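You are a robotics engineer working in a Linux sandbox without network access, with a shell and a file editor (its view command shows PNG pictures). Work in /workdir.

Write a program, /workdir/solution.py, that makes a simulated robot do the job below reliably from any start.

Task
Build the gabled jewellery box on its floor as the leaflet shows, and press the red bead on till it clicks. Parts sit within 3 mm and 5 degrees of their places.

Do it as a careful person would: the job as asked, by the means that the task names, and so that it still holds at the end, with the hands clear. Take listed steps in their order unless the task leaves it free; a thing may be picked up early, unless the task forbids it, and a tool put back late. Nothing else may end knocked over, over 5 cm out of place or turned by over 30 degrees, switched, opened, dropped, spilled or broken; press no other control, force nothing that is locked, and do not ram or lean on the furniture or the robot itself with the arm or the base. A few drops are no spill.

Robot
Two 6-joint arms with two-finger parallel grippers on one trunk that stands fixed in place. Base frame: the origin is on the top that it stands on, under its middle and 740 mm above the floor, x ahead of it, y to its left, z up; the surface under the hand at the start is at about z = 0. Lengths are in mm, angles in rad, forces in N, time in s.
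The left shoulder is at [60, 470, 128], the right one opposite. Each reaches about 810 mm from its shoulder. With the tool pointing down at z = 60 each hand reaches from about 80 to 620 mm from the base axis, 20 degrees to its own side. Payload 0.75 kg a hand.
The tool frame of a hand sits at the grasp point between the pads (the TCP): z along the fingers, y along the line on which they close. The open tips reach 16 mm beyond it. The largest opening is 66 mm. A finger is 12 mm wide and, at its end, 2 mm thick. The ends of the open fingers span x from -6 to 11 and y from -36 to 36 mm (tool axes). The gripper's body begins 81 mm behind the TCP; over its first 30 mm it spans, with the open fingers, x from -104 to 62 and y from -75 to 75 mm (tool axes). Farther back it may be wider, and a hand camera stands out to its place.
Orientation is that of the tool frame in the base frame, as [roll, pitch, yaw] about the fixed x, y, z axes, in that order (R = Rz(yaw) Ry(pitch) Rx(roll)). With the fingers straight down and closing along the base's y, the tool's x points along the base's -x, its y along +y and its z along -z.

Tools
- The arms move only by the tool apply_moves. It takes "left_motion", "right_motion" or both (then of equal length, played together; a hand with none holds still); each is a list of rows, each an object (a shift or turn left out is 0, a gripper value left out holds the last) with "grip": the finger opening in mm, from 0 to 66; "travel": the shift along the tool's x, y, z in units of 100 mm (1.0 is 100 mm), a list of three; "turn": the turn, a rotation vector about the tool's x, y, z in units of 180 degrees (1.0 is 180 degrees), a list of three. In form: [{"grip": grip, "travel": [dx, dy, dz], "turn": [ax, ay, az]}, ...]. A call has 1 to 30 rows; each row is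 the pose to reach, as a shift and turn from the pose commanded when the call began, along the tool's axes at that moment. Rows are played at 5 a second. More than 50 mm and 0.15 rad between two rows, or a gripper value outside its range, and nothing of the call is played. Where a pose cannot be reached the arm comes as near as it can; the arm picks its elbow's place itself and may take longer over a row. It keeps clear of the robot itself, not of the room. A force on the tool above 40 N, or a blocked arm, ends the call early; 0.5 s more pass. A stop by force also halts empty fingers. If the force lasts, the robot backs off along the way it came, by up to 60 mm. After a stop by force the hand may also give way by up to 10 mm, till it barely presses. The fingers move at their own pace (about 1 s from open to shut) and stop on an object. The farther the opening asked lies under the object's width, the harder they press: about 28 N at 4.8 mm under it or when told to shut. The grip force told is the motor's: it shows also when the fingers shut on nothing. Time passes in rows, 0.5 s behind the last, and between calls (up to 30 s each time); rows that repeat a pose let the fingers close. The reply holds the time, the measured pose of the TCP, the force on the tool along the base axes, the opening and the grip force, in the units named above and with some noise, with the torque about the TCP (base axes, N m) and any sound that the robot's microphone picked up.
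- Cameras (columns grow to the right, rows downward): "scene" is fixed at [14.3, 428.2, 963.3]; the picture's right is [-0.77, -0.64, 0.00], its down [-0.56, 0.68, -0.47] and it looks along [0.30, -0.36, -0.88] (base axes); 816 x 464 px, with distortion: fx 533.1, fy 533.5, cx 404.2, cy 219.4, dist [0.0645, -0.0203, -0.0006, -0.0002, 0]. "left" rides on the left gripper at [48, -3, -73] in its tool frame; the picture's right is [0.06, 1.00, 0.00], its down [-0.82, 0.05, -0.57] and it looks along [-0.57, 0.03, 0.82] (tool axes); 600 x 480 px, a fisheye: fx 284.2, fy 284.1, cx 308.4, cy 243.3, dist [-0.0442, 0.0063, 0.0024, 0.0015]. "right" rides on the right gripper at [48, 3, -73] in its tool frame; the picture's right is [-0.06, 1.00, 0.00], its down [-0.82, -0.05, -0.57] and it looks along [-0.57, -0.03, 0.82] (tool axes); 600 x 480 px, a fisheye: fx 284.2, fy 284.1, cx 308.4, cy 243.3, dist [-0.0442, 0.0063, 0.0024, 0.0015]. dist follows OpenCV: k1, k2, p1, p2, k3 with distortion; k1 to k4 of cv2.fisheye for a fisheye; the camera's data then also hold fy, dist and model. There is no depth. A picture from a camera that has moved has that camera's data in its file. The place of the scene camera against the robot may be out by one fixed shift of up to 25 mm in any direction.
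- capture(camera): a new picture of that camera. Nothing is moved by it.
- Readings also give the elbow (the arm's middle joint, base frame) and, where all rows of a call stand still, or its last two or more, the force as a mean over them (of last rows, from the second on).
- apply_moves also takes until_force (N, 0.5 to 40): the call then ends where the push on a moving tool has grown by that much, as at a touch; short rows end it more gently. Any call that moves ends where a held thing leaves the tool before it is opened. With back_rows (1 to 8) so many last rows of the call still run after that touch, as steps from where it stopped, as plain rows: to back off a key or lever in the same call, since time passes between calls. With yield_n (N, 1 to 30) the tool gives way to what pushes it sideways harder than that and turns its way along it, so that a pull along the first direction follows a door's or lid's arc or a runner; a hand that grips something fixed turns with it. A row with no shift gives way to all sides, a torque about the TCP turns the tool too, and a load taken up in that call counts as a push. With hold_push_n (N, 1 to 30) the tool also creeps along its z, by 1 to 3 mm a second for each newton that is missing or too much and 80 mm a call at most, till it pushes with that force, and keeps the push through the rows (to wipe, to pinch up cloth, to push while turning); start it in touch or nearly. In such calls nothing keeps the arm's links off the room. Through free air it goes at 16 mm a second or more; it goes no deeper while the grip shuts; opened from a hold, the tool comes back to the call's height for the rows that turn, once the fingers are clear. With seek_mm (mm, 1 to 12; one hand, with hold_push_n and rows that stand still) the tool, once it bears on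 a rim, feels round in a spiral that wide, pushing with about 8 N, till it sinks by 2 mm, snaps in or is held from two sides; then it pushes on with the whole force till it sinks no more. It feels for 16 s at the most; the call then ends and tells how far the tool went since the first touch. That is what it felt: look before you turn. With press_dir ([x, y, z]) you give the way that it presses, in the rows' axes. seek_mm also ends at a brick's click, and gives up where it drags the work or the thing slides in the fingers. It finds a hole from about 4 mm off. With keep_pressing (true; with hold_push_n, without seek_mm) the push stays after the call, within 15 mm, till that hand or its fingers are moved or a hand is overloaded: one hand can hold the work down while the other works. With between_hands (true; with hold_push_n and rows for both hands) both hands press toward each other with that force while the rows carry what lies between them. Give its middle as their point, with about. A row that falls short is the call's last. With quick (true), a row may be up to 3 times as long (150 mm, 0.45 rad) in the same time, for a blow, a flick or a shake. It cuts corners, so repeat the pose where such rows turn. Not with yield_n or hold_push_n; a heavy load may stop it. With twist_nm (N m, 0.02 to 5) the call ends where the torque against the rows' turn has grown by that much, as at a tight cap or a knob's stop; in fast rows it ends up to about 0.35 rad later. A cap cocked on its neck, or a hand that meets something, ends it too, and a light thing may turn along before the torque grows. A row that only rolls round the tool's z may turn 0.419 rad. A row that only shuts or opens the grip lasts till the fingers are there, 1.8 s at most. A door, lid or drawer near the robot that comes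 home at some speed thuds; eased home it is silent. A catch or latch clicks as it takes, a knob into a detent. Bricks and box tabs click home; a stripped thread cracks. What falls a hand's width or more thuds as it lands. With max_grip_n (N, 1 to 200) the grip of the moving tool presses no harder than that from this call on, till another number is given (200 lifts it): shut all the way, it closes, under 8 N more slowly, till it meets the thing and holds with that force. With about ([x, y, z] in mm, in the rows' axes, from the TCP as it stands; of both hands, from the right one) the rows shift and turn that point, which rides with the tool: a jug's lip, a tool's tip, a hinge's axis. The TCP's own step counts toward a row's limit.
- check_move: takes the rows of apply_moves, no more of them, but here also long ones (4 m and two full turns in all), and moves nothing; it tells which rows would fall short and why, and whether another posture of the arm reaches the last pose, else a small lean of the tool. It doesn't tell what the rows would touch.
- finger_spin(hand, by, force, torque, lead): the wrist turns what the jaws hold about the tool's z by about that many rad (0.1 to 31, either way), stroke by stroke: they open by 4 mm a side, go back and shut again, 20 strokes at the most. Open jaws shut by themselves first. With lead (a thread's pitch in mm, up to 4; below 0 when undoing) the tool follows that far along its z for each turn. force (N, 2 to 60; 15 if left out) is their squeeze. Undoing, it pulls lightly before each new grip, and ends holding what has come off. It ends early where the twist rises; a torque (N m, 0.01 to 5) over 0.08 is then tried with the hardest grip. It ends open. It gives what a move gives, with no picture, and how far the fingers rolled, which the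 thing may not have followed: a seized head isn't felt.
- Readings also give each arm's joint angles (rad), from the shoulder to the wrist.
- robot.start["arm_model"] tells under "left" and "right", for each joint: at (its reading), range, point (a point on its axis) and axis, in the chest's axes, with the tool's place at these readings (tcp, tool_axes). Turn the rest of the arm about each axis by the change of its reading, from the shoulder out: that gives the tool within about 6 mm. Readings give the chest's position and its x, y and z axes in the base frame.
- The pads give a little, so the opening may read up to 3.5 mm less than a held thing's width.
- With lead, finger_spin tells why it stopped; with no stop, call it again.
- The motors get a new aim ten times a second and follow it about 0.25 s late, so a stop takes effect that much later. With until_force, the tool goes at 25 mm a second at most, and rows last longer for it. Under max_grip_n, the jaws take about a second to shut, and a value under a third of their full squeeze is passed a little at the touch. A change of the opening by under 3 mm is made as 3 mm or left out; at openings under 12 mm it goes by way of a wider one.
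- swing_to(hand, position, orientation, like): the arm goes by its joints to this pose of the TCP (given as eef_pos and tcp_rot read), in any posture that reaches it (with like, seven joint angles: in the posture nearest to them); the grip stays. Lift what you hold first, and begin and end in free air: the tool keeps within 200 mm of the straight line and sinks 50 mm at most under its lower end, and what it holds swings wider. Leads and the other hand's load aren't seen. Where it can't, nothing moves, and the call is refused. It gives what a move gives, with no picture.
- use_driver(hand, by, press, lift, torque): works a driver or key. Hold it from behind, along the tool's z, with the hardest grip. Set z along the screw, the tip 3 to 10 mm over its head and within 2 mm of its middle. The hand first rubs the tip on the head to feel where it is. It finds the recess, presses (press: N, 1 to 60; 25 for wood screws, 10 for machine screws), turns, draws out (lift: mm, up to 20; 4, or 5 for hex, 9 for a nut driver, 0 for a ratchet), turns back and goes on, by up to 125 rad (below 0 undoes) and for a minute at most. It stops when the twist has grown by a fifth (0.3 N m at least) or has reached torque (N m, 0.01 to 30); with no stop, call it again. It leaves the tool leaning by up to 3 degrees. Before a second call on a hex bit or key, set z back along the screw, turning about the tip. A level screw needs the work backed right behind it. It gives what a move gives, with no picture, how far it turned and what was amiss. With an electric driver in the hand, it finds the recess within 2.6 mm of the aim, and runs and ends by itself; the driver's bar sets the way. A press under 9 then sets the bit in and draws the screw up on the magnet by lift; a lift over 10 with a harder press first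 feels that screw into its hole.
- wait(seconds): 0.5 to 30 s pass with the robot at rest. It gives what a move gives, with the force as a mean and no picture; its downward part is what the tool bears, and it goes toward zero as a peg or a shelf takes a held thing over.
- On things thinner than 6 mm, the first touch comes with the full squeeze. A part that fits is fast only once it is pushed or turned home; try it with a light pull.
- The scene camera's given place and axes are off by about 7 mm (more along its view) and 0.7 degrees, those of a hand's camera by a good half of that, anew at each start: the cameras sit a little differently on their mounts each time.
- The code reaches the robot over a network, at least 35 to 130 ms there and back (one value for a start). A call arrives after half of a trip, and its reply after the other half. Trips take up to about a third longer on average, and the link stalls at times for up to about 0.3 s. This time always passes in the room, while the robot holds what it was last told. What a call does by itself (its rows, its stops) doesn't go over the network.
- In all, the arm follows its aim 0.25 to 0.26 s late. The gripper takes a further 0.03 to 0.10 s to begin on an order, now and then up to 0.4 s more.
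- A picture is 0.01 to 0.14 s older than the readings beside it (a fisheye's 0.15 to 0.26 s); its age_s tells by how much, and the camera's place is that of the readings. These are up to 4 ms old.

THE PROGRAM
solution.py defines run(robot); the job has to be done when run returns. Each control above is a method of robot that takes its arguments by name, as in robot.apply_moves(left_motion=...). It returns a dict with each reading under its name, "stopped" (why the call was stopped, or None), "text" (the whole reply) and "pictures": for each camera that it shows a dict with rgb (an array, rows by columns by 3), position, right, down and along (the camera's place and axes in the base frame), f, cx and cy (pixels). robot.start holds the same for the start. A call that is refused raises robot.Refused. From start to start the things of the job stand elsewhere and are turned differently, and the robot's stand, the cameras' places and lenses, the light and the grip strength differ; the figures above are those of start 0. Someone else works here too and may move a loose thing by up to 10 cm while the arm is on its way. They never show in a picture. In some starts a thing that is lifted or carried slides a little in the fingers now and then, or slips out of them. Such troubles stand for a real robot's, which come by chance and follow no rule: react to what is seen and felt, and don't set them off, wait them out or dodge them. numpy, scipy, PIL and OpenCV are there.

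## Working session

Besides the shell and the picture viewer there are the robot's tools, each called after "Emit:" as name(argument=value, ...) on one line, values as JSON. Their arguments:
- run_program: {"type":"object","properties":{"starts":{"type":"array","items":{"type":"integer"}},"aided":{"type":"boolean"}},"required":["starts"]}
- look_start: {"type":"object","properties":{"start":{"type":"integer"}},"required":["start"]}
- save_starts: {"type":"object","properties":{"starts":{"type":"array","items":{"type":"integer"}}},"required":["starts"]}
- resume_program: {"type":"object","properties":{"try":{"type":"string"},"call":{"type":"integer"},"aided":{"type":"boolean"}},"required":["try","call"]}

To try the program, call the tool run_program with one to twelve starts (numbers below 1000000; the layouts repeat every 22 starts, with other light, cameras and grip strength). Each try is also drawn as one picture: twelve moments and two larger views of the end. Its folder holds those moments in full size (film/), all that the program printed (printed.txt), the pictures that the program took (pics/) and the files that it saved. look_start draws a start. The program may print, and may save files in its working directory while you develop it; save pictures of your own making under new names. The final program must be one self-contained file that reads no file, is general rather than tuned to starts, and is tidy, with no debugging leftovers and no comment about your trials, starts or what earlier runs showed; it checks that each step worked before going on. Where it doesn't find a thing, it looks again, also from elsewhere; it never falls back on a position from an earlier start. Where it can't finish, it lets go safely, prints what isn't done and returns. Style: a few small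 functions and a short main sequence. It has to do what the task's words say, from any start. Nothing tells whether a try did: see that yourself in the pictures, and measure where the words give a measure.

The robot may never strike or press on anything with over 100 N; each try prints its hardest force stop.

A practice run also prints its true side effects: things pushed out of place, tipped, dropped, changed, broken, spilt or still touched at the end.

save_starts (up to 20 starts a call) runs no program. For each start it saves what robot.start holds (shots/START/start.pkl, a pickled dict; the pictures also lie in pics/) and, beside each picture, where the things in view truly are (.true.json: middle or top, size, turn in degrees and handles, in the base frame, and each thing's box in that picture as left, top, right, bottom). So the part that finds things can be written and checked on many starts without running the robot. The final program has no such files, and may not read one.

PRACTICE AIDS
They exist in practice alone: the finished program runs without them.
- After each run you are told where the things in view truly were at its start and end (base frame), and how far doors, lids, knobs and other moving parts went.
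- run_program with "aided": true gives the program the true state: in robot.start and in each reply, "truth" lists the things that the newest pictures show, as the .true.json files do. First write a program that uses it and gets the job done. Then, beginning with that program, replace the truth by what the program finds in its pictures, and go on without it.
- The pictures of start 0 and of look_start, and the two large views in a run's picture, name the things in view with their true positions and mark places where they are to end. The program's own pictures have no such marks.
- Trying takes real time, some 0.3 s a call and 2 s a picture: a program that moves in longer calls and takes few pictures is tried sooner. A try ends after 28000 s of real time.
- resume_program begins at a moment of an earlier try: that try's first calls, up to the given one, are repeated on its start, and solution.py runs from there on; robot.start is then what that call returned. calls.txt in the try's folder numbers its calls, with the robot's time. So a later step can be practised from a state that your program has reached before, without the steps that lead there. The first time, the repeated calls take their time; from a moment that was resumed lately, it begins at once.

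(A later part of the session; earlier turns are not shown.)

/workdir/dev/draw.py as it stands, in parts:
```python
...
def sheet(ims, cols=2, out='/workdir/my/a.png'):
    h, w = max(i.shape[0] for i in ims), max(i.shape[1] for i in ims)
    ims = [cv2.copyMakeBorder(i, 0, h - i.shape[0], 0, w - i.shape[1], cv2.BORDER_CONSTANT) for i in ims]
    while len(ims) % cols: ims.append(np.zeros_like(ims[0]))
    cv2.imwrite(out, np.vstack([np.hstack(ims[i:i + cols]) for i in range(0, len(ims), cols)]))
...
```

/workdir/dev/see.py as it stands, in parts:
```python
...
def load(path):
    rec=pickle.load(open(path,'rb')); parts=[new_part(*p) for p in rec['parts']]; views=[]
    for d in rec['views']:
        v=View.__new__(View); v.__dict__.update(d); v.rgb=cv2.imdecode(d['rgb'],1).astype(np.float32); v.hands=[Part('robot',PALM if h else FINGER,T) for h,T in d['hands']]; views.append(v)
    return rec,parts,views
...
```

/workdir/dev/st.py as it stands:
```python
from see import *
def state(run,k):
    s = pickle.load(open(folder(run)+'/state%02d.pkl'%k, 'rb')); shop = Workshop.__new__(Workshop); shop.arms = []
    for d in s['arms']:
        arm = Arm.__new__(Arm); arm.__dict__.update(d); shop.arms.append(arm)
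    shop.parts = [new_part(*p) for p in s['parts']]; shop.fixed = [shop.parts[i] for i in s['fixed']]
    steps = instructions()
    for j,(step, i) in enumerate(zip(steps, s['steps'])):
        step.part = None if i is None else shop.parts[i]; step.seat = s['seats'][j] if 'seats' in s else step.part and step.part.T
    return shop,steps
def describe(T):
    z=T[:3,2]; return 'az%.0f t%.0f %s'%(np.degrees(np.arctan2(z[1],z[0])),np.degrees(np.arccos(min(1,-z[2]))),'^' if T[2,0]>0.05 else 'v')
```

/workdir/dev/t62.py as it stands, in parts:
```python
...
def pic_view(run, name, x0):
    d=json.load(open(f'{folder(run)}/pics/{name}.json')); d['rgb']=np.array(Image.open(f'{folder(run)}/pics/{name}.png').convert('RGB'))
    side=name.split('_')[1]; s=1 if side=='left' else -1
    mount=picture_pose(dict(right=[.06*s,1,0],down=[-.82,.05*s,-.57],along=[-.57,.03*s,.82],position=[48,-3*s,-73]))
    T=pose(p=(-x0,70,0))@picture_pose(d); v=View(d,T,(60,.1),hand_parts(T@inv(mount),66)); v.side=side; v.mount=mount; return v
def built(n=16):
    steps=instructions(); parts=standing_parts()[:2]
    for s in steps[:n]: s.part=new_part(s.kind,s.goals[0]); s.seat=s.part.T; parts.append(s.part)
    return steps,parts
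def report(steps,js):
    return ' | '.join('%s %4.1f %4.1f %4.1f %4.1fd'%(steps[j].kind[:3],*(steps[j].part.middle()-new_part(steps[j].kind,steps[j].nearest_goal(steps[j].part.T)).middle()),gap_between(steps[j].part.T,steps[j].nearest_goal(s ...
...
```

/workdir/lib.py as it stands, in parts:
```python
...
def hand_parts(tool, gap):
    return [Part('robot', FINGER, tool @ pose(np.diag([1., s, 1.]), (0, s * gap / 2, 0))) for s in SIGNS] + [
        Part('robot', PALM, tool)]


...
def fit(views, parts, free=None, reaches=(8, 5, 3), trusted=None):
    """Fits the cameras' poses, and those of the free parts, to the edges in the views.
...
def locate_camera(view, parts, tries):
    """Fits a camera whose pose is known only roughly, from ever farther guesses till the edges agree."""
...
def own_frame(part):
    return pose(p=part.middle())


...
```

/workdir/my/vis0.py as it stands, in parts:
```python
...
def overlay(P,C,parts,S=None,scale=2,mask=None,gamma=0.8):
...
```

```bash
cd /workdir && sed -n 1,330p src/60_work.py
```

```text
# ---------------------------------------------------------------- the workshop

PARK = ((250, 480, 270), 0, 0)
SURVEY = [((280, 260, 270), -60, -15), ((280, 300, 200), 40, 0), ((310, 130, 200), -90, 15), ((230, 60, 210), -10, 25),
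          ((370, 340, 190), -150, 5), ((370, 100, 190), -75, 45), ((210, 280, 190), 15, 35)]
COUNTS = {'frame': 1, 'insert': 1, 'panel': 2, 'long wall': 2, 'short wall': 2, 'gable': 2, 'beam': 1, 'post': 4,
          'bead': 1}
HELD_STILL = (1, 0.7, 1, 0.01, 0.02, 0.01)
HELD = (2, 0.7, 2, 0.02, 0.08, 0.02)
LOOSELY_HELD = (4, 1, 4, 0.03, 0.15, 0.03)
IN_SIGHT = (3, 3, 0.7, 0.03, 0.03, 0.04)
AT_REST = (4, 4, 1.5, 0.03, 0.03, 0.08)
SEATED = (2, 2, 3, 0.03, 0.03, 0.05)
TRIALS = (0, 0, 0.7, -0.7, 0, 1.3, -1.3, 0.7, -0.7, 0, 2, -2)
CENTRED = {'frame': X + Y + Z, 'panel': Y + Z, 'beam': X + Y + Z}
SURE, EMPTY = 0.4, 1.5


class Lost(Trouble):
    """A part is not where it was thought to be."""

    def __init__(self, part, what='is not where it was'):
        super().__init__(f'the {part.kind} {what}')
        self.part = part


class Workshop:
    """The two arms and what is known of the parts."""

    def __init__(self, robot):
        self.arms = [Arm(robot, 'left'), Arm(robot, 'right')]
        self.parts = standing_parts()
        self.fixed = self.landmarks = self.parts[:2]
        self.unsure = set()

    def holder(self):
        return next((arm for arm in self.arms if arm.load), None)

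    def other(self, arm):
        return self.arms[arm is self.arms[0]]

    def without(self, part):
        return [each for each in self.parts if each is not part]

    # ------------------------------------------------------------ getting about

    def posture(self, arm, place, azimuth, tilt):
        """Joint angles for a pose that is given for the left arm in the robot's base frame."""
        T = pose(pointing(azimuth * arm.sign, tilt), np.multiply(place, (1, arm.sign, 1)))
        return solve_chain(inv(arm.shoulder) @ T)

    def room(self, arm):
        return Room(arm, self.without(arm.load), self.other(arm), [self.other(arm).q])

    def bulk(self, arm):
        return carried_points(arm.gap, arm.load, arm.grasp)

    def travel(self, arm, q):
        route = self.room(arm).route(q, self.bulk(arm))
        if route is None:
            raise NoWay(f'no clear way for the {arm.side} arm')
        for q in route:
            arm.swing(q)
        if arm.load:
            arm.load.T = arm.tool() @ inv(arm.grasp)

    def park(self, arm):
        q = self.posture(arm, *PARK)
        if np.abs(q - arm.q).max() > 0.1:
            self.travel(arm, q)

    # ------------------------------------------------------------ looking

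    def look(self, *arms):
        reply = arms[0].rest()
        for arm in self.arms:
            arm.read(reply)
            if arm.load:
                arm.load.T = arm.tool() @ inv(arm.grasp)
        return [arm.look(self.other(arm)) for arm in arms]

    @contextlib.contextmanager
    def judging_by_the_board(self):
        """Leaves out the built parts as landmarks, since they may all have shifted together."""
        self.landmarks = self.parts[:2]
        try:
            yield
        finally:
            self.landmarks = self.fixed

    def sight_kit(self, arm):
        """Lets an arm learn from one picture of the kit; gives the view if it has."""
        view, = self.look(arm)
        view.spread = np.repeat((60, 0.1) if len(arm.sightings) < 4 else (5, 0.02), 3)
        locate_camera(view, self.parts, 40 if len(arm.sightings) < 2 else 4)
        if view.match < SURE:
            return []
        arm.learn(view)
        view.expected, view.spread = view.T, np.repeat((0.3, 0.001), 3)
        return [view]

    def calibrate(self):
        """Lets each arm look at the kit from all sides, and learn from it where its hand truly is."""
        views = []
        for arm in self.arms[::-1]:
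            arm.swing(self.posture(arm, *PARK))
        for arm in self.arms:
            for k, (place, azimuth, tilt) in enumerate(SURVEY * 2):
                if len(arm.sightings) < len(SURVEY):
                    with contextlib.suppress(Trouble):
                        arm.swing(self.posture(arm, place + 25 * Z * (k // len(SURVEY)), azimuth, tilt))
                        views += self.sight_kit(arm)
            arm.swing(self.posture(arm, *PARK))
            if len(arm.sightings) < 4:
                raise Trouble(f'the {arm.side} camera does not find the kit')
        self.parts[1].T = leaflet_pose(Evidence(views, self.without(self.parts[1])))
        return views

    def survey(self):
        """Views of the whole table from both hands, from somewhat other places each time."""
        views = []
        for arm in self.arms:
            self.park(self.other(arm))
            arm.grip(66)
            for place, azimuth, tilt in SURVEY:
                place = place + RANDOM.uniform(-25, 25, 3) + 30 * Z
                q = self.posture(arm, place, azimuth + RANDOM.uniform(-15, 15), tilt)
                if arm.strain(q) < np.inf and self.room(arm).clearance_at(q, hand_points(66)) > 25:
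                    with contextlib.suppress(NoWay):
                        self.travel(arm, q)
                        views += self.look(arm)
            self.park(arm)
        fit(views, self.parts, reaches=(5, 3), trusted=self.landmarks)
        return views

    def missing(self):
        return [kind for kind, count in COUNTS.items() for _ in range(count - sum(p.kind == kind for p in self.parts))]

    def revise(self, part, views):
        """Follows a loose part that has shifted a little, and forgets a part that the views do not show."""
        others, trial = self.without(part), new_part(part.kind, part.T)
        views = best_views(views, part, others, 3)
        quality, = fit(views, others + [trial], {trial: (own_frame(part), AT_REST)}, (8, 5, 3))
        if part in self.fixed:
            if quality < 0.5 * SURE and Evidence(views, others).gain(part) < -300:
                self.fixed.remove(part)
                self.parts.remove(part)
        elif quality < 0.6 * SURE:
            self.parts.remove(part)
        elif quality > SURE and max(gap_between(part.T, trial.T)) > 3:
            part.T = trial.T

    def find_missing(self, views):
        """Checks the known parts against the views, and searches for all that are missing."""
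        for part in self.parts[2:]:
            self.revise(part, views)
        evidence = Evidence(views, self.parts)
        for kind in self.missing():
            part, quality = search(kind, evidence, TABLE)
            if quality > 0.6 * SURE:
                self.parts.append(part)
                self.unsure.add(part)
                evidence.add(part)

    def face(self, arm, room, target, points, parts, others):
        """Brings an arm's camera to a good viewpoint."""
        for q in viewpoints(arm, room, target, points, parts, others):
            with contextlib.suppress(NoWay):
                return self.travel(arm, q)
        raise Trouble('no place to look from')

    def face_part(self, arm, part, parts, others):
        self.face(arm, self.room(arm), part.middle(), thinned(part.points(), 10), parts, others)

    def views_of(self, part):
        """Close views of a part from three sides."""
        arm, views = min(self.arms, key=lambda arm: norm(arm.root()[:3, 3] - part.middle())), []
        self.park(self.other(arm))
        arm.grip(66)
        for _ in range(3):
            self.face_part(arm, part, self.parts, [view.T[:3, 3] for view in views])
            views += self.look(arm)
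        fit(views, self.parts, reaches=(5, 3), trusted=self.landmarks)
        return views

    def inspect(self, part):
        """Finds a loose part anew from near by."""
        evidence = Evidence(self.views_of(part), self.without(part))
        found, quality = search(part.kind, evidence, NEARBY + part.middle())
        if quality < 0.8 * SURE:
            raise Lost(part)
        if norm(found.middle() - part.middle()) < 12:
            self.unsure.discard(part)
        part.T = bead_as_it_lies(evidence.views, found.middle()).T if part.kind == 'bead' else found.T
        if part.kind == 'post':
            part.T = as_grooved(evidence.views, part, self.without(part))

    def locate(self, part, views, frame, spread, props={}):
        """Fits a part that lies near where it was thought to be, with its props; searches wider if that fails.

        The bead shows few of its edges, for glare, shadow and fingers, so less is asked of a near fit to it.
        """
        credit = 0.5 * SURE if part.kind == 'bead' else 0
        expected, fits = part.T, [(0.6 * SURE, {each: each.T for each in [part, *props]})]
        for wide, bonus in ((False, credit), (True, -0.4 * SURE)):
            if wide:
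                part.T = Evidence(views, self.without(part)).climb(part.shape, frame, expected, 3 * np.array(spread))
            free = {part: (part.T @ inv(expected) @ frame, spread)}
            for each, (seat, play) in props.items():
                each.T, free[each] = seat, (seat, play)
            quality = fit(views, self.parts, free, (12, 8, 5, 3)[wide:], self.landmarks)[0]
            fits.append((quality + bonus, {each: each.T for each in free}))
            if quality + bonus > SURE:
                break
        quality, poses = max(fits, key=lambda tried: tried[0])
        for each, T in poses.items():
            each.T = T
        if poses is fits[0][1]:
            raise Lost(part)
        return quality

    def measure(self, arm, step=None, spread=HELD):
        """Finds, with both cameras, how the part lies in the fingers and where the step's supports stand."""
        views = self.look(arm, self.other(arm))
        self.locate(arm.load, views, arm.tool() @ pose(p=PAD), spread, step.props() if step else {})
        arm.grasp = inv(arm.load.T) @ arm.tool()
        return views

    def watch(self, arm, part, T, lowest, supports):
        """Brings the other arm's camera to where it sees the part go in at pose T."""
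        watcher, there = self.other(arm), new_part(part.kind, T)
        hands = hand_parts(T @ arm.grasp, arm.gap)
        points = np.vstack([thinned(each.points(), 12) for each in [there, *supports]])
        target = there.middle() - 0.25 * np.ptp(there.points()[:, 2]) * Z
        room = Room(watcher, self.parts, arm, arm.joints(between(arm.tool(), lowest @ arm.grasp, [0, 0.5, 1])))
        eye = (T @ arm.grasp @ arm.mount)[:3, 3]
        self.face(watcher, room, target, points, self.without(part) + [there] + hands, [eye])

    def examine(self, arm, step):
        """Finds anew how a part lies in the fingers, with the other hand's camera brought near."""
        part, watcher = arm.load, self.other(arm)
        self.park(watcher)
        watcher.grip(66)
        if not step.is_over(part, 4, 0):
            for place in meeting_places(self.room(arm), part, arm.grasp, 1)[0]:
                self.travel(arm, arm.joints(place @ arm.grasp))
        self.face_part(watcher, part, self.parts + arm.hand(), [arm.camera()[:3, 3]])
        views, others = self.measure(arm, spread=LOOSELY_HELD), self.without(part)
        if part.kind == 'post':
            part.T = as_grooved(views, part, others)
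        else:
            part.T = likeliest_twin(part, Evidence(views, others).gain).T
        arm.grasp = inv(part.T) @ arm.tool()
        self.unsure.discard(part)

    # ------------------------------------------------------------ handling

    def reach_for(self, plan):
        """Brings the open fingers to a part, after a look whether that still lies where it did; gives the way back."""
        arm, part, grasp = plan.arm, plan.part, plan.grasp
        planned = part.T
        way = -(planned @ grasp.start)[:3, 2] if self.holder() else way_out(planned @ grasp.start)
        arm.tries.append(planned @ grasp.start)
        arm.grip(grasp.opening)
        self.travel(arm, arm.joints(shifted(planned @ grasp.start, LIFT * way)))
        view, = self.look(arm)
        self.locate(part, [view], sight_frame(view, part), IN_SIGHT)
        if np.greater(gap_between(planned, part.T), 8).any():
            raise Lost(part, 'has moved')
        T = part.T @ grasp.start
        arm.slide(shifted(T, 14 * way))
        arm.slide(T, -3 * Z * (plan.purpose == 'drag' or headroom(T, grasp.opening) < 2))
        if gap_between(arm.tool(), T)[0] > 6:
            arm.back_off(LIFT * way)
            raise Lost(part)
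        return way

    def take(self, plan, step):
        """Takes a part from where it lies, or out of the other hand."""
        arm, part, grasp, giver = plan.arm, plan.part, plan.grasp, self.holder()
        self.park(arm if giver else self.other(arm))
        if giver:
            self.travel(giver, giver.joints(plan.meeting @ giver.grasp))
        way, askew = self.reach_for(plan), grasp.opening == SCOOP
        arm.grip(0)
        if not max(grasp.width - 4.5, EMPTY) < arm.gap < grasp.width + 2 + 12 * askew:
            arm.grip(grasp.opening)
            arm.back_off(LIFT * way)
            raise Lost(part)
        x = untwist(inv(part.T @ grasp.start @ pose(p=PAD)) @ arm.tool() @ pose(p=PAD)) * [1, 0, 1, 0, 1, 0]
        arm.load, arm.grasp = part, grasp.held @ pose(p=PAD) @ twist(x) @ pose(p=-PAD)
        arm.opening, arm.setbacks = grasp.width + SLACK, 0
        if giver:
            giver.load = None
            giver.grip(giver.opening)
            giver.back_off(-LIFT * giver.tool()[:3, 2])
        elif not step.has_entered(part):
            arm.back_off((LIFT + 30 * askew) * Z)

    def drag(self, plan):
        """Slides a lying plate under two fingertips."""
        arm, part = plan.arm, plan.part
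        self.park(self.other(arm))
        self.reach_for(plan)
        self.unsure.add(part)
        start, end, part.T = part.T @ plan.grasp.held, plan.goal @ plan.grasp.held, plan.goal
        arm.slide(end, 3 * unit((end - start)[:3, 3]) - 4 * Z)
        arm.slide(arm.tool())
        arm.back_off(LIFT * Z)

    def release(self, arm):
        part, arm.load = arm.load, None
        part.T = arm.tool() @ inv(arm.grasp)
        self.unsure.add(part)
        arm.grip(arm.opening)
        arm.back_off(LIFT * way_out(arm.tool()))

    def put_down(self, plan):
        arm = plan.arm
        self.park(self.other(arm))
        self.travel(arm, arm.joints(shifted(plan.goal @ arm.grasp, LIFT * Z)))
        with contextlib.suppress(Lost):
            self.measure(arm)
        arm.slide(shifted(plan.goal @ arm.grasp, 12 * Z))
        arm.slide(shifted(plan.goal @ arm.grasp, -1 * Z))
        self.release(arm)

    def put_aside(self, arm):
```

```bash
cd /workdir && sed -n 330,700p src/60_work.py
```

```text
    def put_aside(self, arm):
        """Puts the held part down where there is room, or else on what lies under it."""
        room = self.room(arm)
        plan = direct_plan([holding(room)], resting_places(arm.load, room), purpose='put down')
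        if plan:
            return self.put_down(plan)
        points = apply(arm.tool(), self.bulk(arm))
        arm.back_off(min((surface(self.without(arm.load), points) - points[:, 2]).max() + 2, 0) * Z)
        self.release(arm)

    # ------------------------------------------------------------ putting in

    def line_up(self, arm, step, entry, aside):
        """Brings the held part to just over its way in."""
        for k in range(10):
            goal = shifted(entry() @ pose(p=aside * X), 3.5 * Z - 0.3 * arm.outward())
            if np.abs(step.misses(arm.load, goal)[:, :2]).max() > 3.5:
                goal = shifted(goal, 7 * Z)
            misses = step.misses(arm.load, goal)
            miss, slack = misses.mean(0), step.slack * (1 + k / 8)
            straight = gap_between(arm.load.T, goal)[1] < 1 + k / 8 and np.ptp(misses, axis=0).max() < 2 * slack
            if straight and np.abs(misses[:, :2]).max() < slack and abs(miss[2]) < 2.5:
                return
            share = 0.7 if norm(miss) < 3 else 1
            nearer = between(arm.load.T, goal, share) @ arm.grasp
            arm.come_down(arm.aim_along(share * miss) if straight else arm.aim_for(nearer))
            self.measure(arm, step, HELD_STILL)

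    def enter(self, arm, step, entry, aside):
        """Tries once to get the held part started in its place; comes up again if it does not go."""
        self.line_up(arm, step, entry, aside)
        free = arm.aim
        arm.sink((step.misses(arm.load, entry())[:, 2].mean() - 5) * Z)
        for k in range(4):
            self.measure(arm, step)
            misses = step.misses(arm.load, entry())
            if misses[:, 2].min() > 2.2:
                return True
            if step.stir and k < 3:
                arm.stir(misses.mean(0) * [1, 1, 0] - 0.7 * arm.outward() - 0.5 * Z, step.stir)
            elif k == 0 and misses[:, 2].min() > 0.8:
                arm.sink(-3 * Z)
            else:
                break
        arm.come_down(free)
        self.measure(arm, step)
        return False

    def put_in(self, plan, step):
        arm, part = plan.arm, plan.part

        def entry():
            return shifted(step.offset() @ plan.goal, step.depth * Z)

        self.park(self.other(arm))
        entered = step.has_entered(part)
        if not entered:
            arm.clicked = self.other(arm).clicked = False
            self.travel(arm, arm.joints(shifted(entry(), HOVER * Z) @ arm.grasp))
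        self.watch(arm, part, part.T if entered else shifted(entry(), 4 * Z), plan.goal, step.props())
        self.measure(arm, step)
        if not entered:
            arm.come_down(arm.aim_for(shifted(entry(), 14 * Z) @ arm.grasp))
            self.measure(arm, step, HELD_STILL)
        goal = step.place(part)
        for k, aside in enumerate(TRIALS[:4] if step.kind == 'bead' else TRIALS):
            if (entered and k == 0 or self.enter(arm, step, entry, aside)) and self.lower(arm, step, goal):
                break
        else:
            arm.setbacks += 2 * (step.kind in STEADY)
            raise Trouble(f'the {step.kind} does not go in')
        if step.kind in CENTRED:
            self.centre(arm, step, part, plan.goal)
        self.release(arm)
        if step.kind != 'post' or step.efforts == 1:
            with contextlib.suppress(Lost):
                self.check(step, part, self.look(arm, self.other(arm)))

    def press(self, plan, step):
        """Bears straight down on the bead, harder and harder, till it clicks or the fingertips slip off."""
        arm = plan.arm
        self.park(self.other(arm))
        self.reach_for(plan)
        self.unsure.add(plan.part)
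        for force in (3, 6, 10, 14, 18, 22, 25, 28, 31, 33, 35):
            arm.bear(force)
            if arm.clicked or gap_between(arm.tool(), plan.part.T @ plan.grasp.held)[0] > 7:
                break
        arm.bear(force / 3)
        arm.bear(1)
        arm.back_off(LIFT * Z)
        if arm.clicked:
            self.tick_off(step, plan.part)

    def way_left(self, arm, step, goal):
        """The way that the held part has still to go; by the arm's readings alone where too little of it shows."""
        with contextlib.suppress(Lost):
            self.measure(arm, step)
        return step.misses(arm.load, goal).mean(0)

    def lower(self, arm, step, goal):
        """Lets a part that has entered down to its seat in stages, and eases it on where it sticks.

        Tells whether it may be let go: a gable whose tab has missed the slot is lifted out instead.
        """
        miss, stuck, stride, tabbed = step.misses(arm.load, goal).mean(0), 0, 8, step.kind == 'gable'
        drift = 0.6 * (arm.outward() + arm.tool()[:3, 2] * [1, 1, 0]) * tabbed
        while stuck < 3 and miss[2] <= -1.3:
            before, free, way = miss, arm.aim, np.r_[0.7 * miss[:2], max(miss[2] - 1.5, -stride)] - drift
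            arm.sink(way)
            miss, stride = self.way_left(arm, step, goal), 16
            if step.kind.endswith('wall') and gap_between(arm.load.T, goal)[1] > 7:
                raise Trouble(f'the {step.kind} catches on its way down')
            if miss[2] - before[2] < -0.35 * way[2] and miss[2] < -1.3:
                if tabbed or way[2] < -8:
                    arm.play([free if tabbed else (free + arm.aim) / 2])
                arm.stir(miss * [1, 1, 0] - drift, step.stir if tabbed else 4)
                miss, stuck, stride = self.way_left(arm, step, goal), stuck + 1, 6
        if not tabbed or step.misses(arm.load, goal)[:, 2].min() > -3.5:
            return True
        arm.back_off((step.depth + 5) * Z)
        self.measure(arm, step)
        return False

    def check(self, step, part, views):
        """Takes a step as done if the views show its part seated, and the bead only if it has clicked."""
        goal = step.place(part)
        part.T = shifted(goal, max(part.T[2, 3] - goal[2, 3] - 3, 0) * Z)
        self.locate(part, views, own_frame(part), SEATED, step.props())
        if step.kind == 'post':
            part.T = as_grooved(views, part, self.without(part))
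        distance, degrees = gap_between(part.T, step.place(part))
        silent = step.kind == 'bead' and not any(arm.clicked for arm in self.arms)
        if silent or max(distance / 2.4, degrees / 4) > 1 + step.misfits / 20:
            step.misfits += 1
            return
        if step.kind in PLAY:
            part.T, play = goal, np.array(PLAY[step.kind]) * [2, 2, 1, 1, 1, 1]
            fit(views, self.parts, {part: (goal, play)}, (5, 3), self.landmarks)
        self.tick_off(step, part)

    def tick_off(self, step, part):
        step.part, step.seat = part, part.T
        self.fixed.append(part)
        self.unsure.discard(part)

    def centre(self, arm, step, part, goal):
        """Nudges a seated part that moves with the hand toward its goal, so that the joints' play does not add up."""
        with self.judging_by_the_board(), contextlib.suppress(Lost):
            for _ in range(5):
                self.measure(arm, step)
                miss = (new_part(part.kind, goal).middle() - part.middle()) * CENTRED[part.kind]
                if not 0.6 < norm(miss[:2]) < 5:
                    break
                arm.sink(miss)

    def is_true(self, step):
        """Whether the beam under the bead lies level over the middle of the floor."""
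        beam, = step.supports
        with self.judging_by_the_board():
            self.locate(step.part, self.views_of(step.part), own_frame(step.part), SEATED, step.props())
        return norm(step.offset()[:2, 3]) < 1.5 and gap_between(beam.part.T, beam.nearest_goal(beam.part.T))[1] < 3.5

    def true_up(self, step):
        """Pressing can shift the roof within its play; if it has, this takes it by the bead and brings it back."""
        bead, beam = step.part, step.supports[0]
        for _ in range(3):
            if self.is_true(step):
                return
            options = [taking(Room(arm, self.without(bead)), bead, usual_grasps('bead')) for arm in self.arms]
            if plan := direct_plan(options, bead.T[None]):
                self.take(plan, step)
                try:
                    self.watch(plan.arm, bead, bead.T, bead.T, step.props())
                    self.centre(plan.arm, step, beam.part, beam.goals[0])
                finally:
                    self.release(plan.arm)

    # ------------------------------------------------------------ what to do next

    def plan(self, step, parts):
        """The plainest and easiest plan for one of a step's parts, or for the one that is held."""
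        arms = sorted(self.arms, key=lambda arm: arm is not self.holder())
        planner = plans_from_hand if self.holder() else plans_from_rest
        for plans in zip(*[planner([Room(arm, self.without(part)) for arm in arms], part, step) for part in parts]):
            if any(plans):
                return min(filter(None, plans), key=lambda plan: plan.cost)
        arms[0].setbacks += 2
        raise Lost(parts[0], 'is out of reach')

    def carry_out(self, plan, step):
        if plan.purpose == 'drag':
            return self.drag(plan)
        if plan.purpose == 'press':
            return self.press(plan, step)
        if not plan.arm.load:
            self.take(plan, step)
        if plan.purpose == 'hold':
            self.unsure.add(plan.part)
        elif plan.purpose == 'seat':
            self.put_in(plan, step)
        else:
            self.put_down(plan)

    def make_sure(self, part, step):
        """Has a close look at a part whose pose is in doubt."""
        if self.holder():
            self.examine(self.holder(), step)
        elif step.is_over(part, 6, 5):
            self.check(step, part, self.views_of(part))
            self.unsure.discard(part)
        else:
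            self.inspect(part)

    def work_on(self, step):
        """Does the next thing that a step needs. A part that lies within the box comes before its like."""
        arm = self.holder()
        loose = [part for part in self.parts if part.kind == step.kind and part not in self.fixed]
        parts = [arm.load] if arm else loose
        parts = [part for part in parts if (np.abs(part.points()[:, :2]) < (60, 100)).all(1).any()] or parts
        doubtful = [part for part in parts if part in self.unsure]
        if arm and arm.setbacks > 5:
            self.put_aside(arm)
        elif doubtful:
            self.make_sure(doubtful[0], step)
        elif not arm and step.kind in self.missing() and (step.searches < 3 or not parts):
            step.searches += 1
            self.find_missing(self.survey())
        else:
            self.carry_out(self.plan(step, parts), step)

    def recover(self, trouble, step):
        """Notes what a trouble has put in doubt, and gets the hands clear."""
        arm = self.holder()
        if arm:
            arm.grip(0)
            arm.load.T, arm.setbacks = arm.tool() @ inv(arm.grasp), arm.setbacks + 1
            self.unsure.add(arm.load)
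            if arm.gap < EMPTY:
                self.dropped(arm, step)
        elif isinstance(trouble, Lost) and trouble.part in self.unsure:
            self.parts.remove(trouble.part)
        elif isinstance(trouble, Lost):
            self.unsure.add(trouble.part)
        for arm in self.arms:
            inside = arm.load and step.has_entered(arm.load)
            if not inside and self.room(arm).clearance_at(arm.q, self.bulk(arm)) < 15:
                with contextlib.suppress(Trouble):
                    arm.back_off(HOVER * (Z if arm.load else way_out(arm.tool())))

    def dropped(self, arm, step):
        """A part that has left the fingers is looked for in its place if it was over that, else everywhere."""
        part, arm.load = arm.load, None
        if step.is_over(part, 6, 5):
            part.T = step.place(part)
        else:
            self.parts.remove(part)

    def clear_away(self):
        """Lets go of what is still held, and takes both hands away from the box."""
        with contextlib.suppress(Trouble):
            if self.holder():
                self.put_aside(self.holder())
        for arm in self.arms * 2:
            with contextlib.suppress(Trouble):
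                self.park(arm)
```

```bash
cd /workdir && sed -n 1,40p solution.py; grep -n "#" solution.py | grep -v -- "-----" | head -60; awk 'length>120' solution.py | wc -l; python -m pyflakes solution.py 2>&1 | head; ls runs/053_start62/film
```

```text
"""Builds the gabled jewellery box and presses its bead on.

The world frame is that of the kit: its origin lies on the table under the middle of the box's floor.
Each arm calibrates itself against the kit, and each part is measured in the fingers by both hand
cameras before it is put in. Lengths are in mm, angles in rad unless they are named degrees.
"""
import contextlib
import functools
import itertools

import cv2
import numpy as np
from numpy.linalg import inv, norm
from scipy.ndimage import gaussian_filter
from scipy.optimize import least_squares
from scipy.sparse.csgraph import dijkstra
from scipy.spatial import ConvexHull, cKDTree
from scipy.spatial.transform import Rotation

X, Y, Z = np.eye(3)
SIGNS = (-1, 1)
RANDOM = np.random.default_rng(0)


# ---------------------------------------------------------------- poses

def pose(R=np.eye(3), p=(0., 0., 0.)):
    R, p = np.asarray(R), np.asarray(p)
    T = np.zeros(np.broadcast_shapes(R.shape[:-2], p.shape[:-1]) + (4, 4))
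    T[..., :3, :3], T[..., :3, 3], T[..., 3, 3] = R, p, 1
    return T


def shifted(T, d):
    return pose(p=d) @ T


def spin(vector):
    vector = np.array(vector, float)
    return Rotation.from_rotvec(vector.reshape(-1, 3)).as_matrix().reshape(vector.shape + (3,))
2257:TROUBLES = (Trouble, ValueError)  # A fit or a search that has nothing to go on raises ValueError.
0
python3.13: No module named pyflakes
00_0s.png
01_43s.png
02_113s.png
03_164s.png
04_232s.png
05_321s.png
06_441s.png
07_609s.png
08_841s.png
09_992s.png
10_1161s.png
11_1343s.png
```

```bash
cd /workdir/dev && export OMP_NUM_THREADS=1 && cat ../runs/053_start62/pics/006_left.json; echo; cat > t65.py <<'E'
"""list the pictures of a clean run with the camera's place, to find those after the insert"""
import sys, glob, json, os, numpy as np
run=sys.argv[1]
fs=sorted(glob.glob(f'../runs/{run}/pics/*.json'),key=lambda f:int(os.path.basename(f).split('_')[0]))
last={}
for f in fs:
    n,side=os.path.basename(f)[:-5].split('_'); n=int(n)
    p=np.array(json.load(open(f))['position'])-[339,-70,0]
    if 380<n<720 and np.linalg.norm(p-last.get(side,0))>12: print(n,side[0],np.round(p).astype(int),end=' | ')
    last[side]=p
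E
python t65.py 053_start62; sed -n 1,30p t15.py
```

```text
{"position": [264.2, 282.3, 353.2], "right": [0.8355, 0.5494, 0.0156], "down": [0.5115, -0.7877, 0.3434], "along": [0.2008, -0.279, -0.939], "f": 284.2, "cx": 308.4, "cy": 243.3, "fy": 284.1, "dist": [-0.0442, 0.0063, 0.0024, 0.0015], "model": "fisheye", "age_s": 0.186}
382 r [-64  83 232] | 402 r [-65  79 199] | 407 r [-65  78 183] | 415 r [-65  78 159] | 428 r [-65  78 194] | 435 r [-128 -279  171] | 444 r [-74 -79 246] | 445 l [ 76 135 228] | 448 r [-76 -76 234] | 469 r [-74 -80 188] | 473 r [-73 -80 173] | 477 r [-73 -80 156] | 481 r [-73 -80 141] | 486 r [-74 -80 186] | 494 r [ -79 -154  136] | 498 r [ 152 -178  158] | 501 r [  16 -314  111] | 507 r [  96 -184  176] | 517 r [  0 -53 258] | 518 l [-170  146  228] | 521 r [ -1 -50 244] | 542 r [  0 -58 203] | 546 r [  0 -57 187] | 550 r [  0 -57 170] | 554 r [  0 -57 154] | 564 r [ -1 -58 192] | 570 l [161 333 123] | 574 l [ 20 124 122] | 578 l [ 10 353  99] | 583 l [ 82 325  96] | 594 l [ -2  92 175] | 595 r [-128 -111  222] | 644 l [  0  94 180] | 652 r [  68 -443   83] | 662 r [-92  63 176] | 663 l [ 85 211 246] | 670 r [-90  62 159] | 704 r [-89  62 175] | 711 r [  -5 -398  175] | from st import *
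import importlib.util
def shop_of(run,k,name=None):
    s = pickle.load(open(folder(run)+'/'+(name or 'state%02d.pkl'%k), 'rb')); shop = Workshop.__new__(Workshop); shop.arms = []
    shop.parts = [new_part(*p) for p in s['parts']]; shop.fixed = [shop.parts[i] for i in s['fixed']]; shop.unsure=set(); shop.landmarks=shop.fixed
    for d in s['arms']:
        arm = Arm.__new__(Arm); arm.__dict__.update(dict(opening=66,setbacks=0,tries=[]),**d); shop.arms.append(arm); arm.load=None if arm.load is None else shop.parts[arm.load]
    steps = instructions()
    for j,(step, i) in enumerate(zip(steps, s['steps'])):
        step.part = None if i is None else shop.parts[i]; step.seat = s['seats'][j] if 'seats' in s else step.part and step.part.T
    return shop,steps
def show(p,shop):
    g=p.grasp
    return f"{p.purpose} {p.arm.side} from {'hand' if p.arm.load else 'OTHER' if shop.holder() else describe(p.part.T@g.start)} pad {apply(g.held,PAD[None])[0].round()} {'SCOOP %.0f'%gap_between(g.start,g.held)[1] if g.opening==SCOOP else ''} "+('' if p.goal is None else f"-> {new_part(p.part.kind,p.goal).middle().round()} {describe(p.goal@g.held)}")+f" c{p.cost:.2f}"
if __name__=='__main__':
    for kind in PINCHES:
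        t=time.time(); print(kind,len(usual_grasps(kind)),len(all_grasps(kind)),len(scoops(kind)),'%.1fs'%(time.time()-t))
    for k in range(16):
        shop,steps=shop_of(sys.argv[1],k); step=steps[k]; t=time.time()
        parts=[p for p in shop.parts if p.kind==step.kind and p not in shop.fixed]
        p=shop.plan(step,parts); t=time.time()-t
        can=[direct_plan([Holds(Room(a,shop.without(p.part)),p.part,usual_grasps(step.kind))],step.goals,step.depth+HOVER) for a in shop.arms]
        print(k,step.kind,show(p,shop),'%.1fs'%t,['%.1f'%c.cost if c else '-' for c in can])
```

```bash
cd /workdir/dev && export OMP_NUM_THREADS=1 && cat > t66.py <<'E'
"""the insert's and the walls' offsets against the board, from the pictures a clean run took after letting the insert go"""
from t62 import *
tiles=[]
for run in sys.argv[1:]:
    fs=sorted(glob.glob(f'../runs/{run}/pics/*.json'),key=lambda f:int(os.path.basename(f).split('_')[0]))
    names=[os.path.basename(f)[:-5] for f in fs]; P=[np.array(json.load(open(f))['position'])-[339,-70,0] for f in fs]
    k=next(i for i,(a,p) in enumerate(zip(names,P)) if int(a.split('_')[0])>470 and a.endswith('left') and p[1]>255)
    best=None
    for back in (0,1,2,3):
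        use=names[k-2-back:k-back]
        steps,parts=built(9); views=[pic_view(run,a,339) for a in use]
        for v in views:
            locate_camera(v,parts,25); v.hands=hand_parts(v.T@inv(v.mount),40); v.expected=v.T; v.spread=np.repeat((3,.015),3)
        ins=steps[8].part
        for _ in range(2): q,=fit(views,parts,{ins:(own_frame(ins),(3,3,6,.05,.05,.06))},(8,5,3,3),[p for p in parts if p is not ins])
        if q>0.4: break
    print(run,use,['%.2f'%v.match for v in views],'q %.2f'%q,report(steps,[8]),flush=True)
    tiles.append(overlay(views[-1],parts,scale=0.8,hits=False,hands=False,crop=None,label=run,gamma=0.7))
sheet(tiles,4)
E
timeout 560 python t66.py 052_start42 052_start43 052_start51 052_start53 052_start54 052_start55 053_start57 053_start58 053_start59 053_start60 053_start61 053_start62; grep -n "def sheet" -A8 *.py | head -14
```

```text
052_start42 ['562_right', '563_left'] ['0.50', '0.75'] q 0.52 ins  0.6 -0.6  0.1  0.8d
052_start43 ['607_right', '608_left'] ['0.54', '0.75'] q 0.58 ins  1.5  0.2  0.1  0.6d
052_start51 ['462_right', '463_left'] ['0.28', '0.44'] q 0.31 ins  0.2  0.0  0.2  0.1d
052_start53 ['484_right', '489_right'] ['0.68', '0.61'] q 0.00 ins  0.0  0.0  0.0  0.0d
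052_start54 ['464_right', '465_left'] ['0.29', '0.44'] q 0.40 ins  0.1  2.5  0.3  0.8d
052_start55 ['586_right', '587_left'] ['0.47', '0.75'] q 0.44 ins  0.3 -0.9  0.5  0.5d
053_start57 ['464_right', '465_left'] ['0.25', '0.41'] q 0.06 ins  0.5  4.3  4.0  1.4d
053_start58 ['599_right', '600_left'] ['0.45', '0.78'] q 0.46 ins  0.6  0.0 -0.1  0.6d
053_start59 ['567_right', '568_left'] ['0.55', '0.74'] q 0.55 ins  0.1  0.8  0.5  0.7d
053_start60 ['578_right', '579_left'] ['0.21', '0.70'] q 0.22 ins -0.1  1.0  0.6  0.9d
053_start61 ['461_right', '462_left'] ['0.35', '0.47'] q 0.15 ins -0.0  1.5 -1.7  0.2d
053_start62 ['564_right', '565_left'] ['0.47', '0.75'] q 0.46 ins  0.1 -1.3  0.4  0.7d
draw.py:24:def sheet(ims, cols=2, out='/workdir/my/a.png'):
draw.py-25-    h, w = max(i.shape[0] for i in ims), max(i.shape[1] for i in ims)
draw.py-26-    ims = [cv2.copyMakeBorder(i, 0, h - i.shape[0], 0, w - i.shape[1], cv2.BORDER_CONSTANT) for i in ims]
draw.py-27-    while len(ims) % cols: ims.append(np.zeros_like(ims[0]))
draw.py-28-    cv2.imwrite(out, np.vstack([np.hstack(ims[i:i + cols]) for i in range(0, len(ims), cols)]))
draw.py-29-def truth(s):
draw.py-30-    return json.load(open(f'/workdir/shots/{s}/pics/000_scene.true.json'))['things']
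```

```bash
cd /workdir/dev && export OMP_NUM_THREADS=1 && sed -i "s/>470 and a.endswith('left') and p\[1\]>255/>520 and a.endswith('left') and p[1]>255 and p[2]<200/" t66.py && timeout 560 python t66.py 052_start42 052_start43 052_start51 052_start53 052_start54 052_start55 053_start57 053_start58 053_start59 053_start60 053_start61 053_start62
```

```text
052_start42 ['562_right', '563_left'] ['0.50', '0.75'] q 0.52 ins  0.6 -0.6  0.1  0.8d
052_start43 ['607_right', '608_left'] ['0.54', '0.75'] q 0.58 ins  1.5  0.2  0.1  0.6d
052_start51 ['629_left', '632_right'] ['0.66', '0.27'] q 0.23 ins  0.3 -4.1 -1.2  2.8d
052_start53 ['553_right', '554_left'] ['0.42', '0.56'] q 0.40 ins  0.3 -0.9  0.3  0.6d
052_start54 ['616_right', '617_left'] ['0.55', '0.66'] q 0.59 ins  0.7 -1.5  0.1  0.7d
052_start55 ['586_right', '587_left'] ['0.47', '0.75'] q 0.44 ins  0.3 -0.9  0.5  0.5d
053_start57 ['634_right', '635_left'] ['0.21', '0.60'] q 0.42 ins -1.3 -1.3 -0.1  1.4d
053_start58 ['599_right', '600_left'] ['0.45', '0.78'] q 0.46 ins  0.6  0.0 -0.1  0.6d
053_start59 ['567_right', '568_left'] ['0.55', '0.74'] q 0.55 ins  0.1  0.8  0.5  0.7d
053_start60 ['578_right', '579_left'] ['0.21', '0.70'] q 0.22 ins -0.1  1.1  0.6  0.9d
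053_start61 ['609_right', '610_left'] ['0.43', '0.71'] q 0.44 ins -1.0 -0.1  0.2  0.9d
053_start62 ['564_right', '565_left'] ['0.47', '0.75'] q 0.46 ins  0.1 -1.3  0.4  0.7d
```

View /workdir/my/a.png

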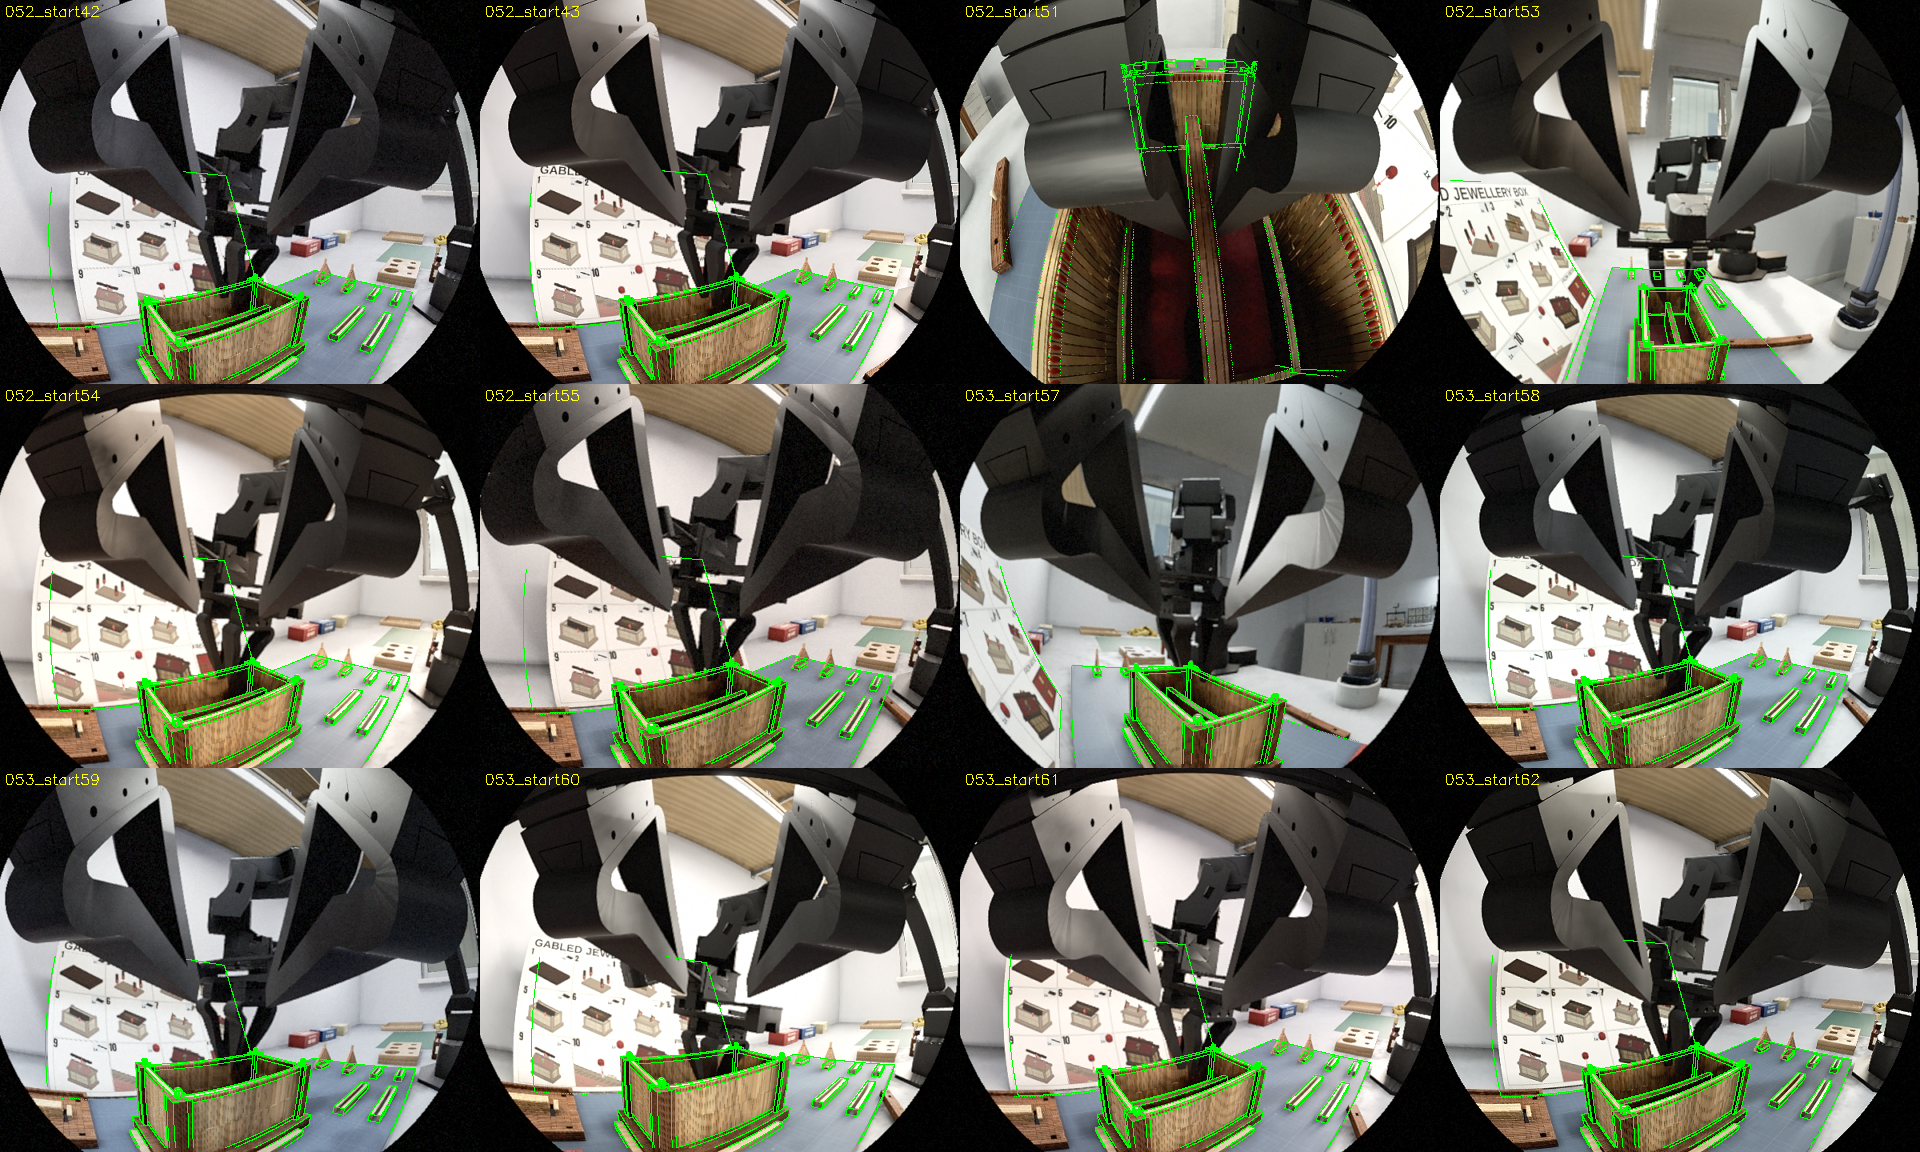

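```bash
cd /workdir/dev && export OMP_NUM_THREADS=1 && cat > t67.py <<'E'
from t62 import *
tiles=[]
for run,lo,hi in (('052_start51',620,645),('053_start60',560,590)):
    fs=sorted(glob.glob(f'../runs/{run}/pics/*.json'),key=lambda f:int(os.path.basename(f).split('_')[0]))
    names=[os.path.basename(f)[:-5] for f in fs]; names=[a for a in names if lo<int(a.split('_')[0])<hi]; print(names)
    for a,b in zip(names,names[1:]):
        if int(b.split('_')[0])-int(a.split('_')[0])!=1: continue
        steps,parts=built(9); views=[pic_view(run,c,339) for c in (a,b)]
        for v in views:
            gap=(8 if v.side=='right' else 66)
            T0=v.T; best=None
            for reach in (25,40,15):
                v.T=T0; v.hands=hand_parts(v.T@inv(v.mount),gap); locate_camera(v,parts,reach)
                if best is None or v.match>best[0]: best=(v.match,v.T)
            v.T=best[1]; v.hands=hand_parts(v.T@inv(v.mount),gap); v.expected=v.T; v.spread=np.repeat((3,.015),3)
        ins=steps[8].part
        for _ in range(2): q,=fit(views,parts,{ins:(own_frame(ins),(3,3,6,.05,.05,.06))},(8,5,3,3),[p for p in parts if p is not ins])
        print(run,a,b,['%.2f'%v.match for v in views],'q %.2f'%q,report(steps,[8]),flush=True)
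    tiles+=[overlay(v,parts,scale=1.1,hits=False,hands=False,crop=None,label=run,gamma=0.6) for v in views]
sheet(tiles,2)
E
timeout 560 python t67.py
```

```text
['621_left', '624_right', '625_left', '628_right', '629_left', '632_right', '633_left', '637_right', '638_left']
052_start51 624_right 625_left ['0.35', '0.65'] q 0.14 ins  0.2 -0.5  3.4  1.0d
052_start51 628_right 629_left ['0.40', '0.64'] q 0.24 ins  0.9 -2.6 -0.2  1.8d
052_start51 632_right 633_left ['0.37', '0.67'] q 0.28 ins -0.7 -2.0  0.8  0.7d
052_start51 637_right 638_left ['0.53', '0.69'] q 0.43 ins -0.5 -0.9  0.5  0.7d
['561_right', '562_left', '565_right', '566_left', '569_right', '570_left', '573_right', '574_left', '578_right', '579_left', '583_right', '584_left']
053_start60 561_right 562_left ['0.33', '0.69'] q 0.16 ins  0.9 -3.3  2.4  1.0d
053_start60 565_right 566_left ['0.40', '0.69'] q 0.33 ins -1.5 -1.4 11.3  2.6d
053_start60 569_right 570_left ['0.26', '0.69'] q 0.19 ins -0.5 -0.5  1.6  1.3d
053_start60 573_right 574_left ['0.21', '0.71'] q 0.13 ins  0.2 -1.0  2.7  2.0d
053_start60 578_right 579_left ['0.27', '0.70'] q 0.23 ins -0.1  1.0  0.8  0.7d
053_start60 583_right 584_left ['0.43', '0.76'] q 0.31 ins  1.3  1.3  0.6  0.3d
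```

View /workdir/my/a.png

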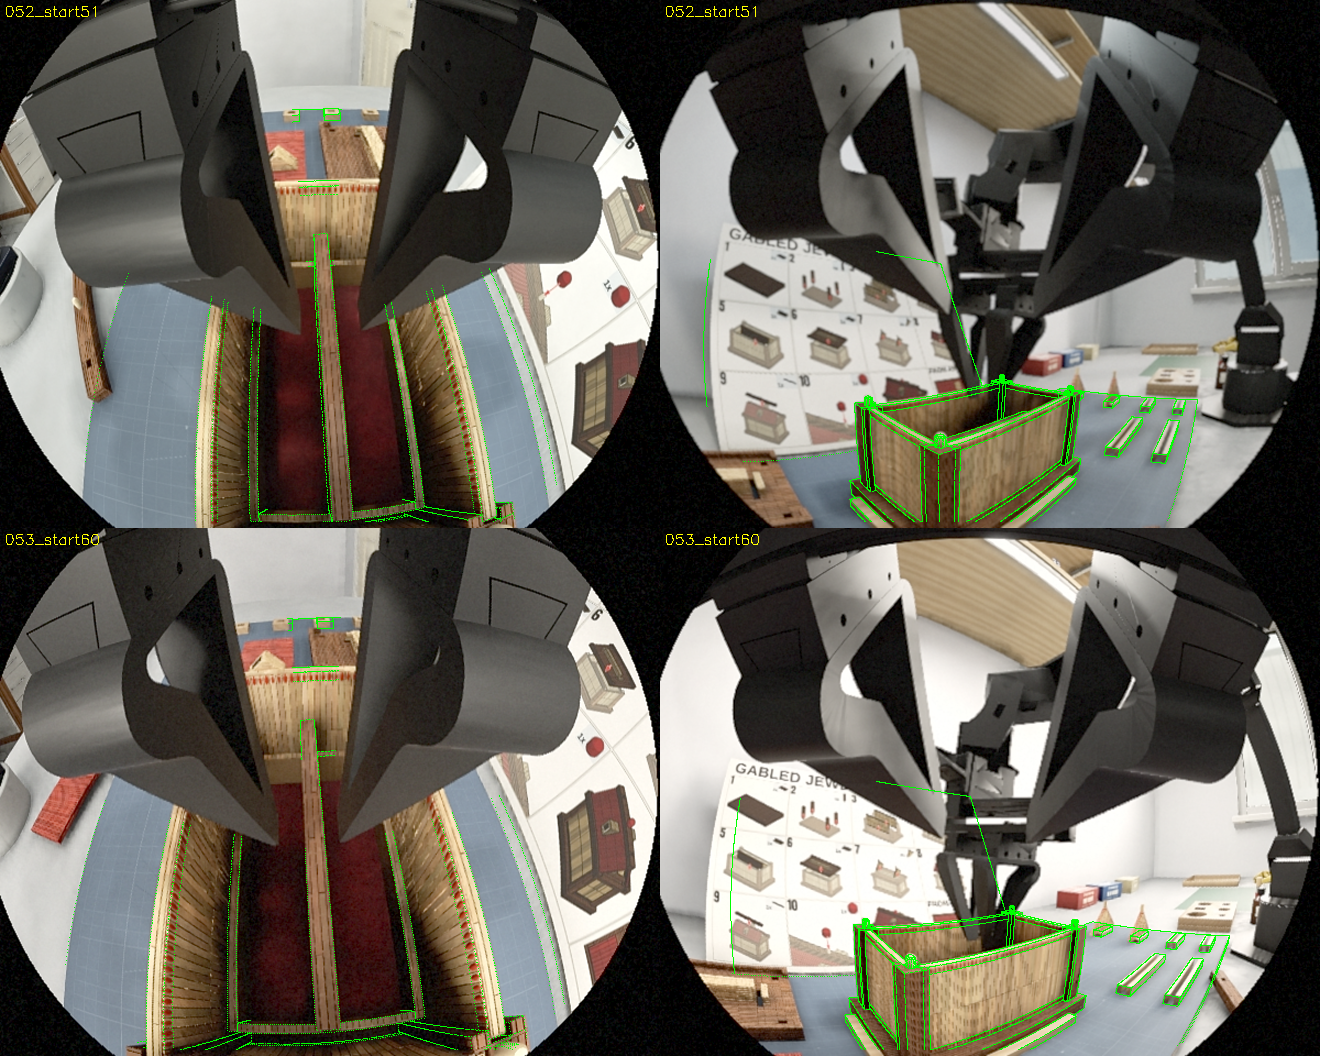

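```bash
cd /workdir && cmp solution.py runs/053_start59/solution.py && cmp solution.py runs/052_start42/solution.py && echo same; python - <<'E'
from PIL import Image
import glob
fs=sorted(glob.glob('/workdir/runs/053_start59/film/*.png')); ims=[Image.open(f).convert('RGB') for f in fs]; print(fs, ims[0].size)
w,h=ims[0].size; s=Image.new('RGB',(3*640,4*364))
for i,m in enumerate(ims): s.paste(m.resize((640,364)),(i%3*640,i//3*364))
s.save('/workdir/my/b.png')
E
```

```text
same
['/workdir/runs/053_start59/film/00_0s.png', '/workdir/runs/053_start59/film/01_42s.png', '/workdir/runs/053_start59/film/02_113s.png', '/workdir/runs/053_start59/film/03_160s.png', '/workdir/runs/053_start59/film/04_227s.png', '/workdir/runs/053_start59/film/05_315s.png', '/workdir/runs/053_start59/film/06_481s.png', '/workdir/runs/053_start59/film/07_662s.png', '/workdir/runs/053_start59/film/08_861s.png', '/workdir/runs/053_start59/film/09_1009s.png', '/workdir/runs/053_start59/film/10_1181s.png', '/workdir/runs/053_start59/film/11_1370s.png'] (640, 400)
```

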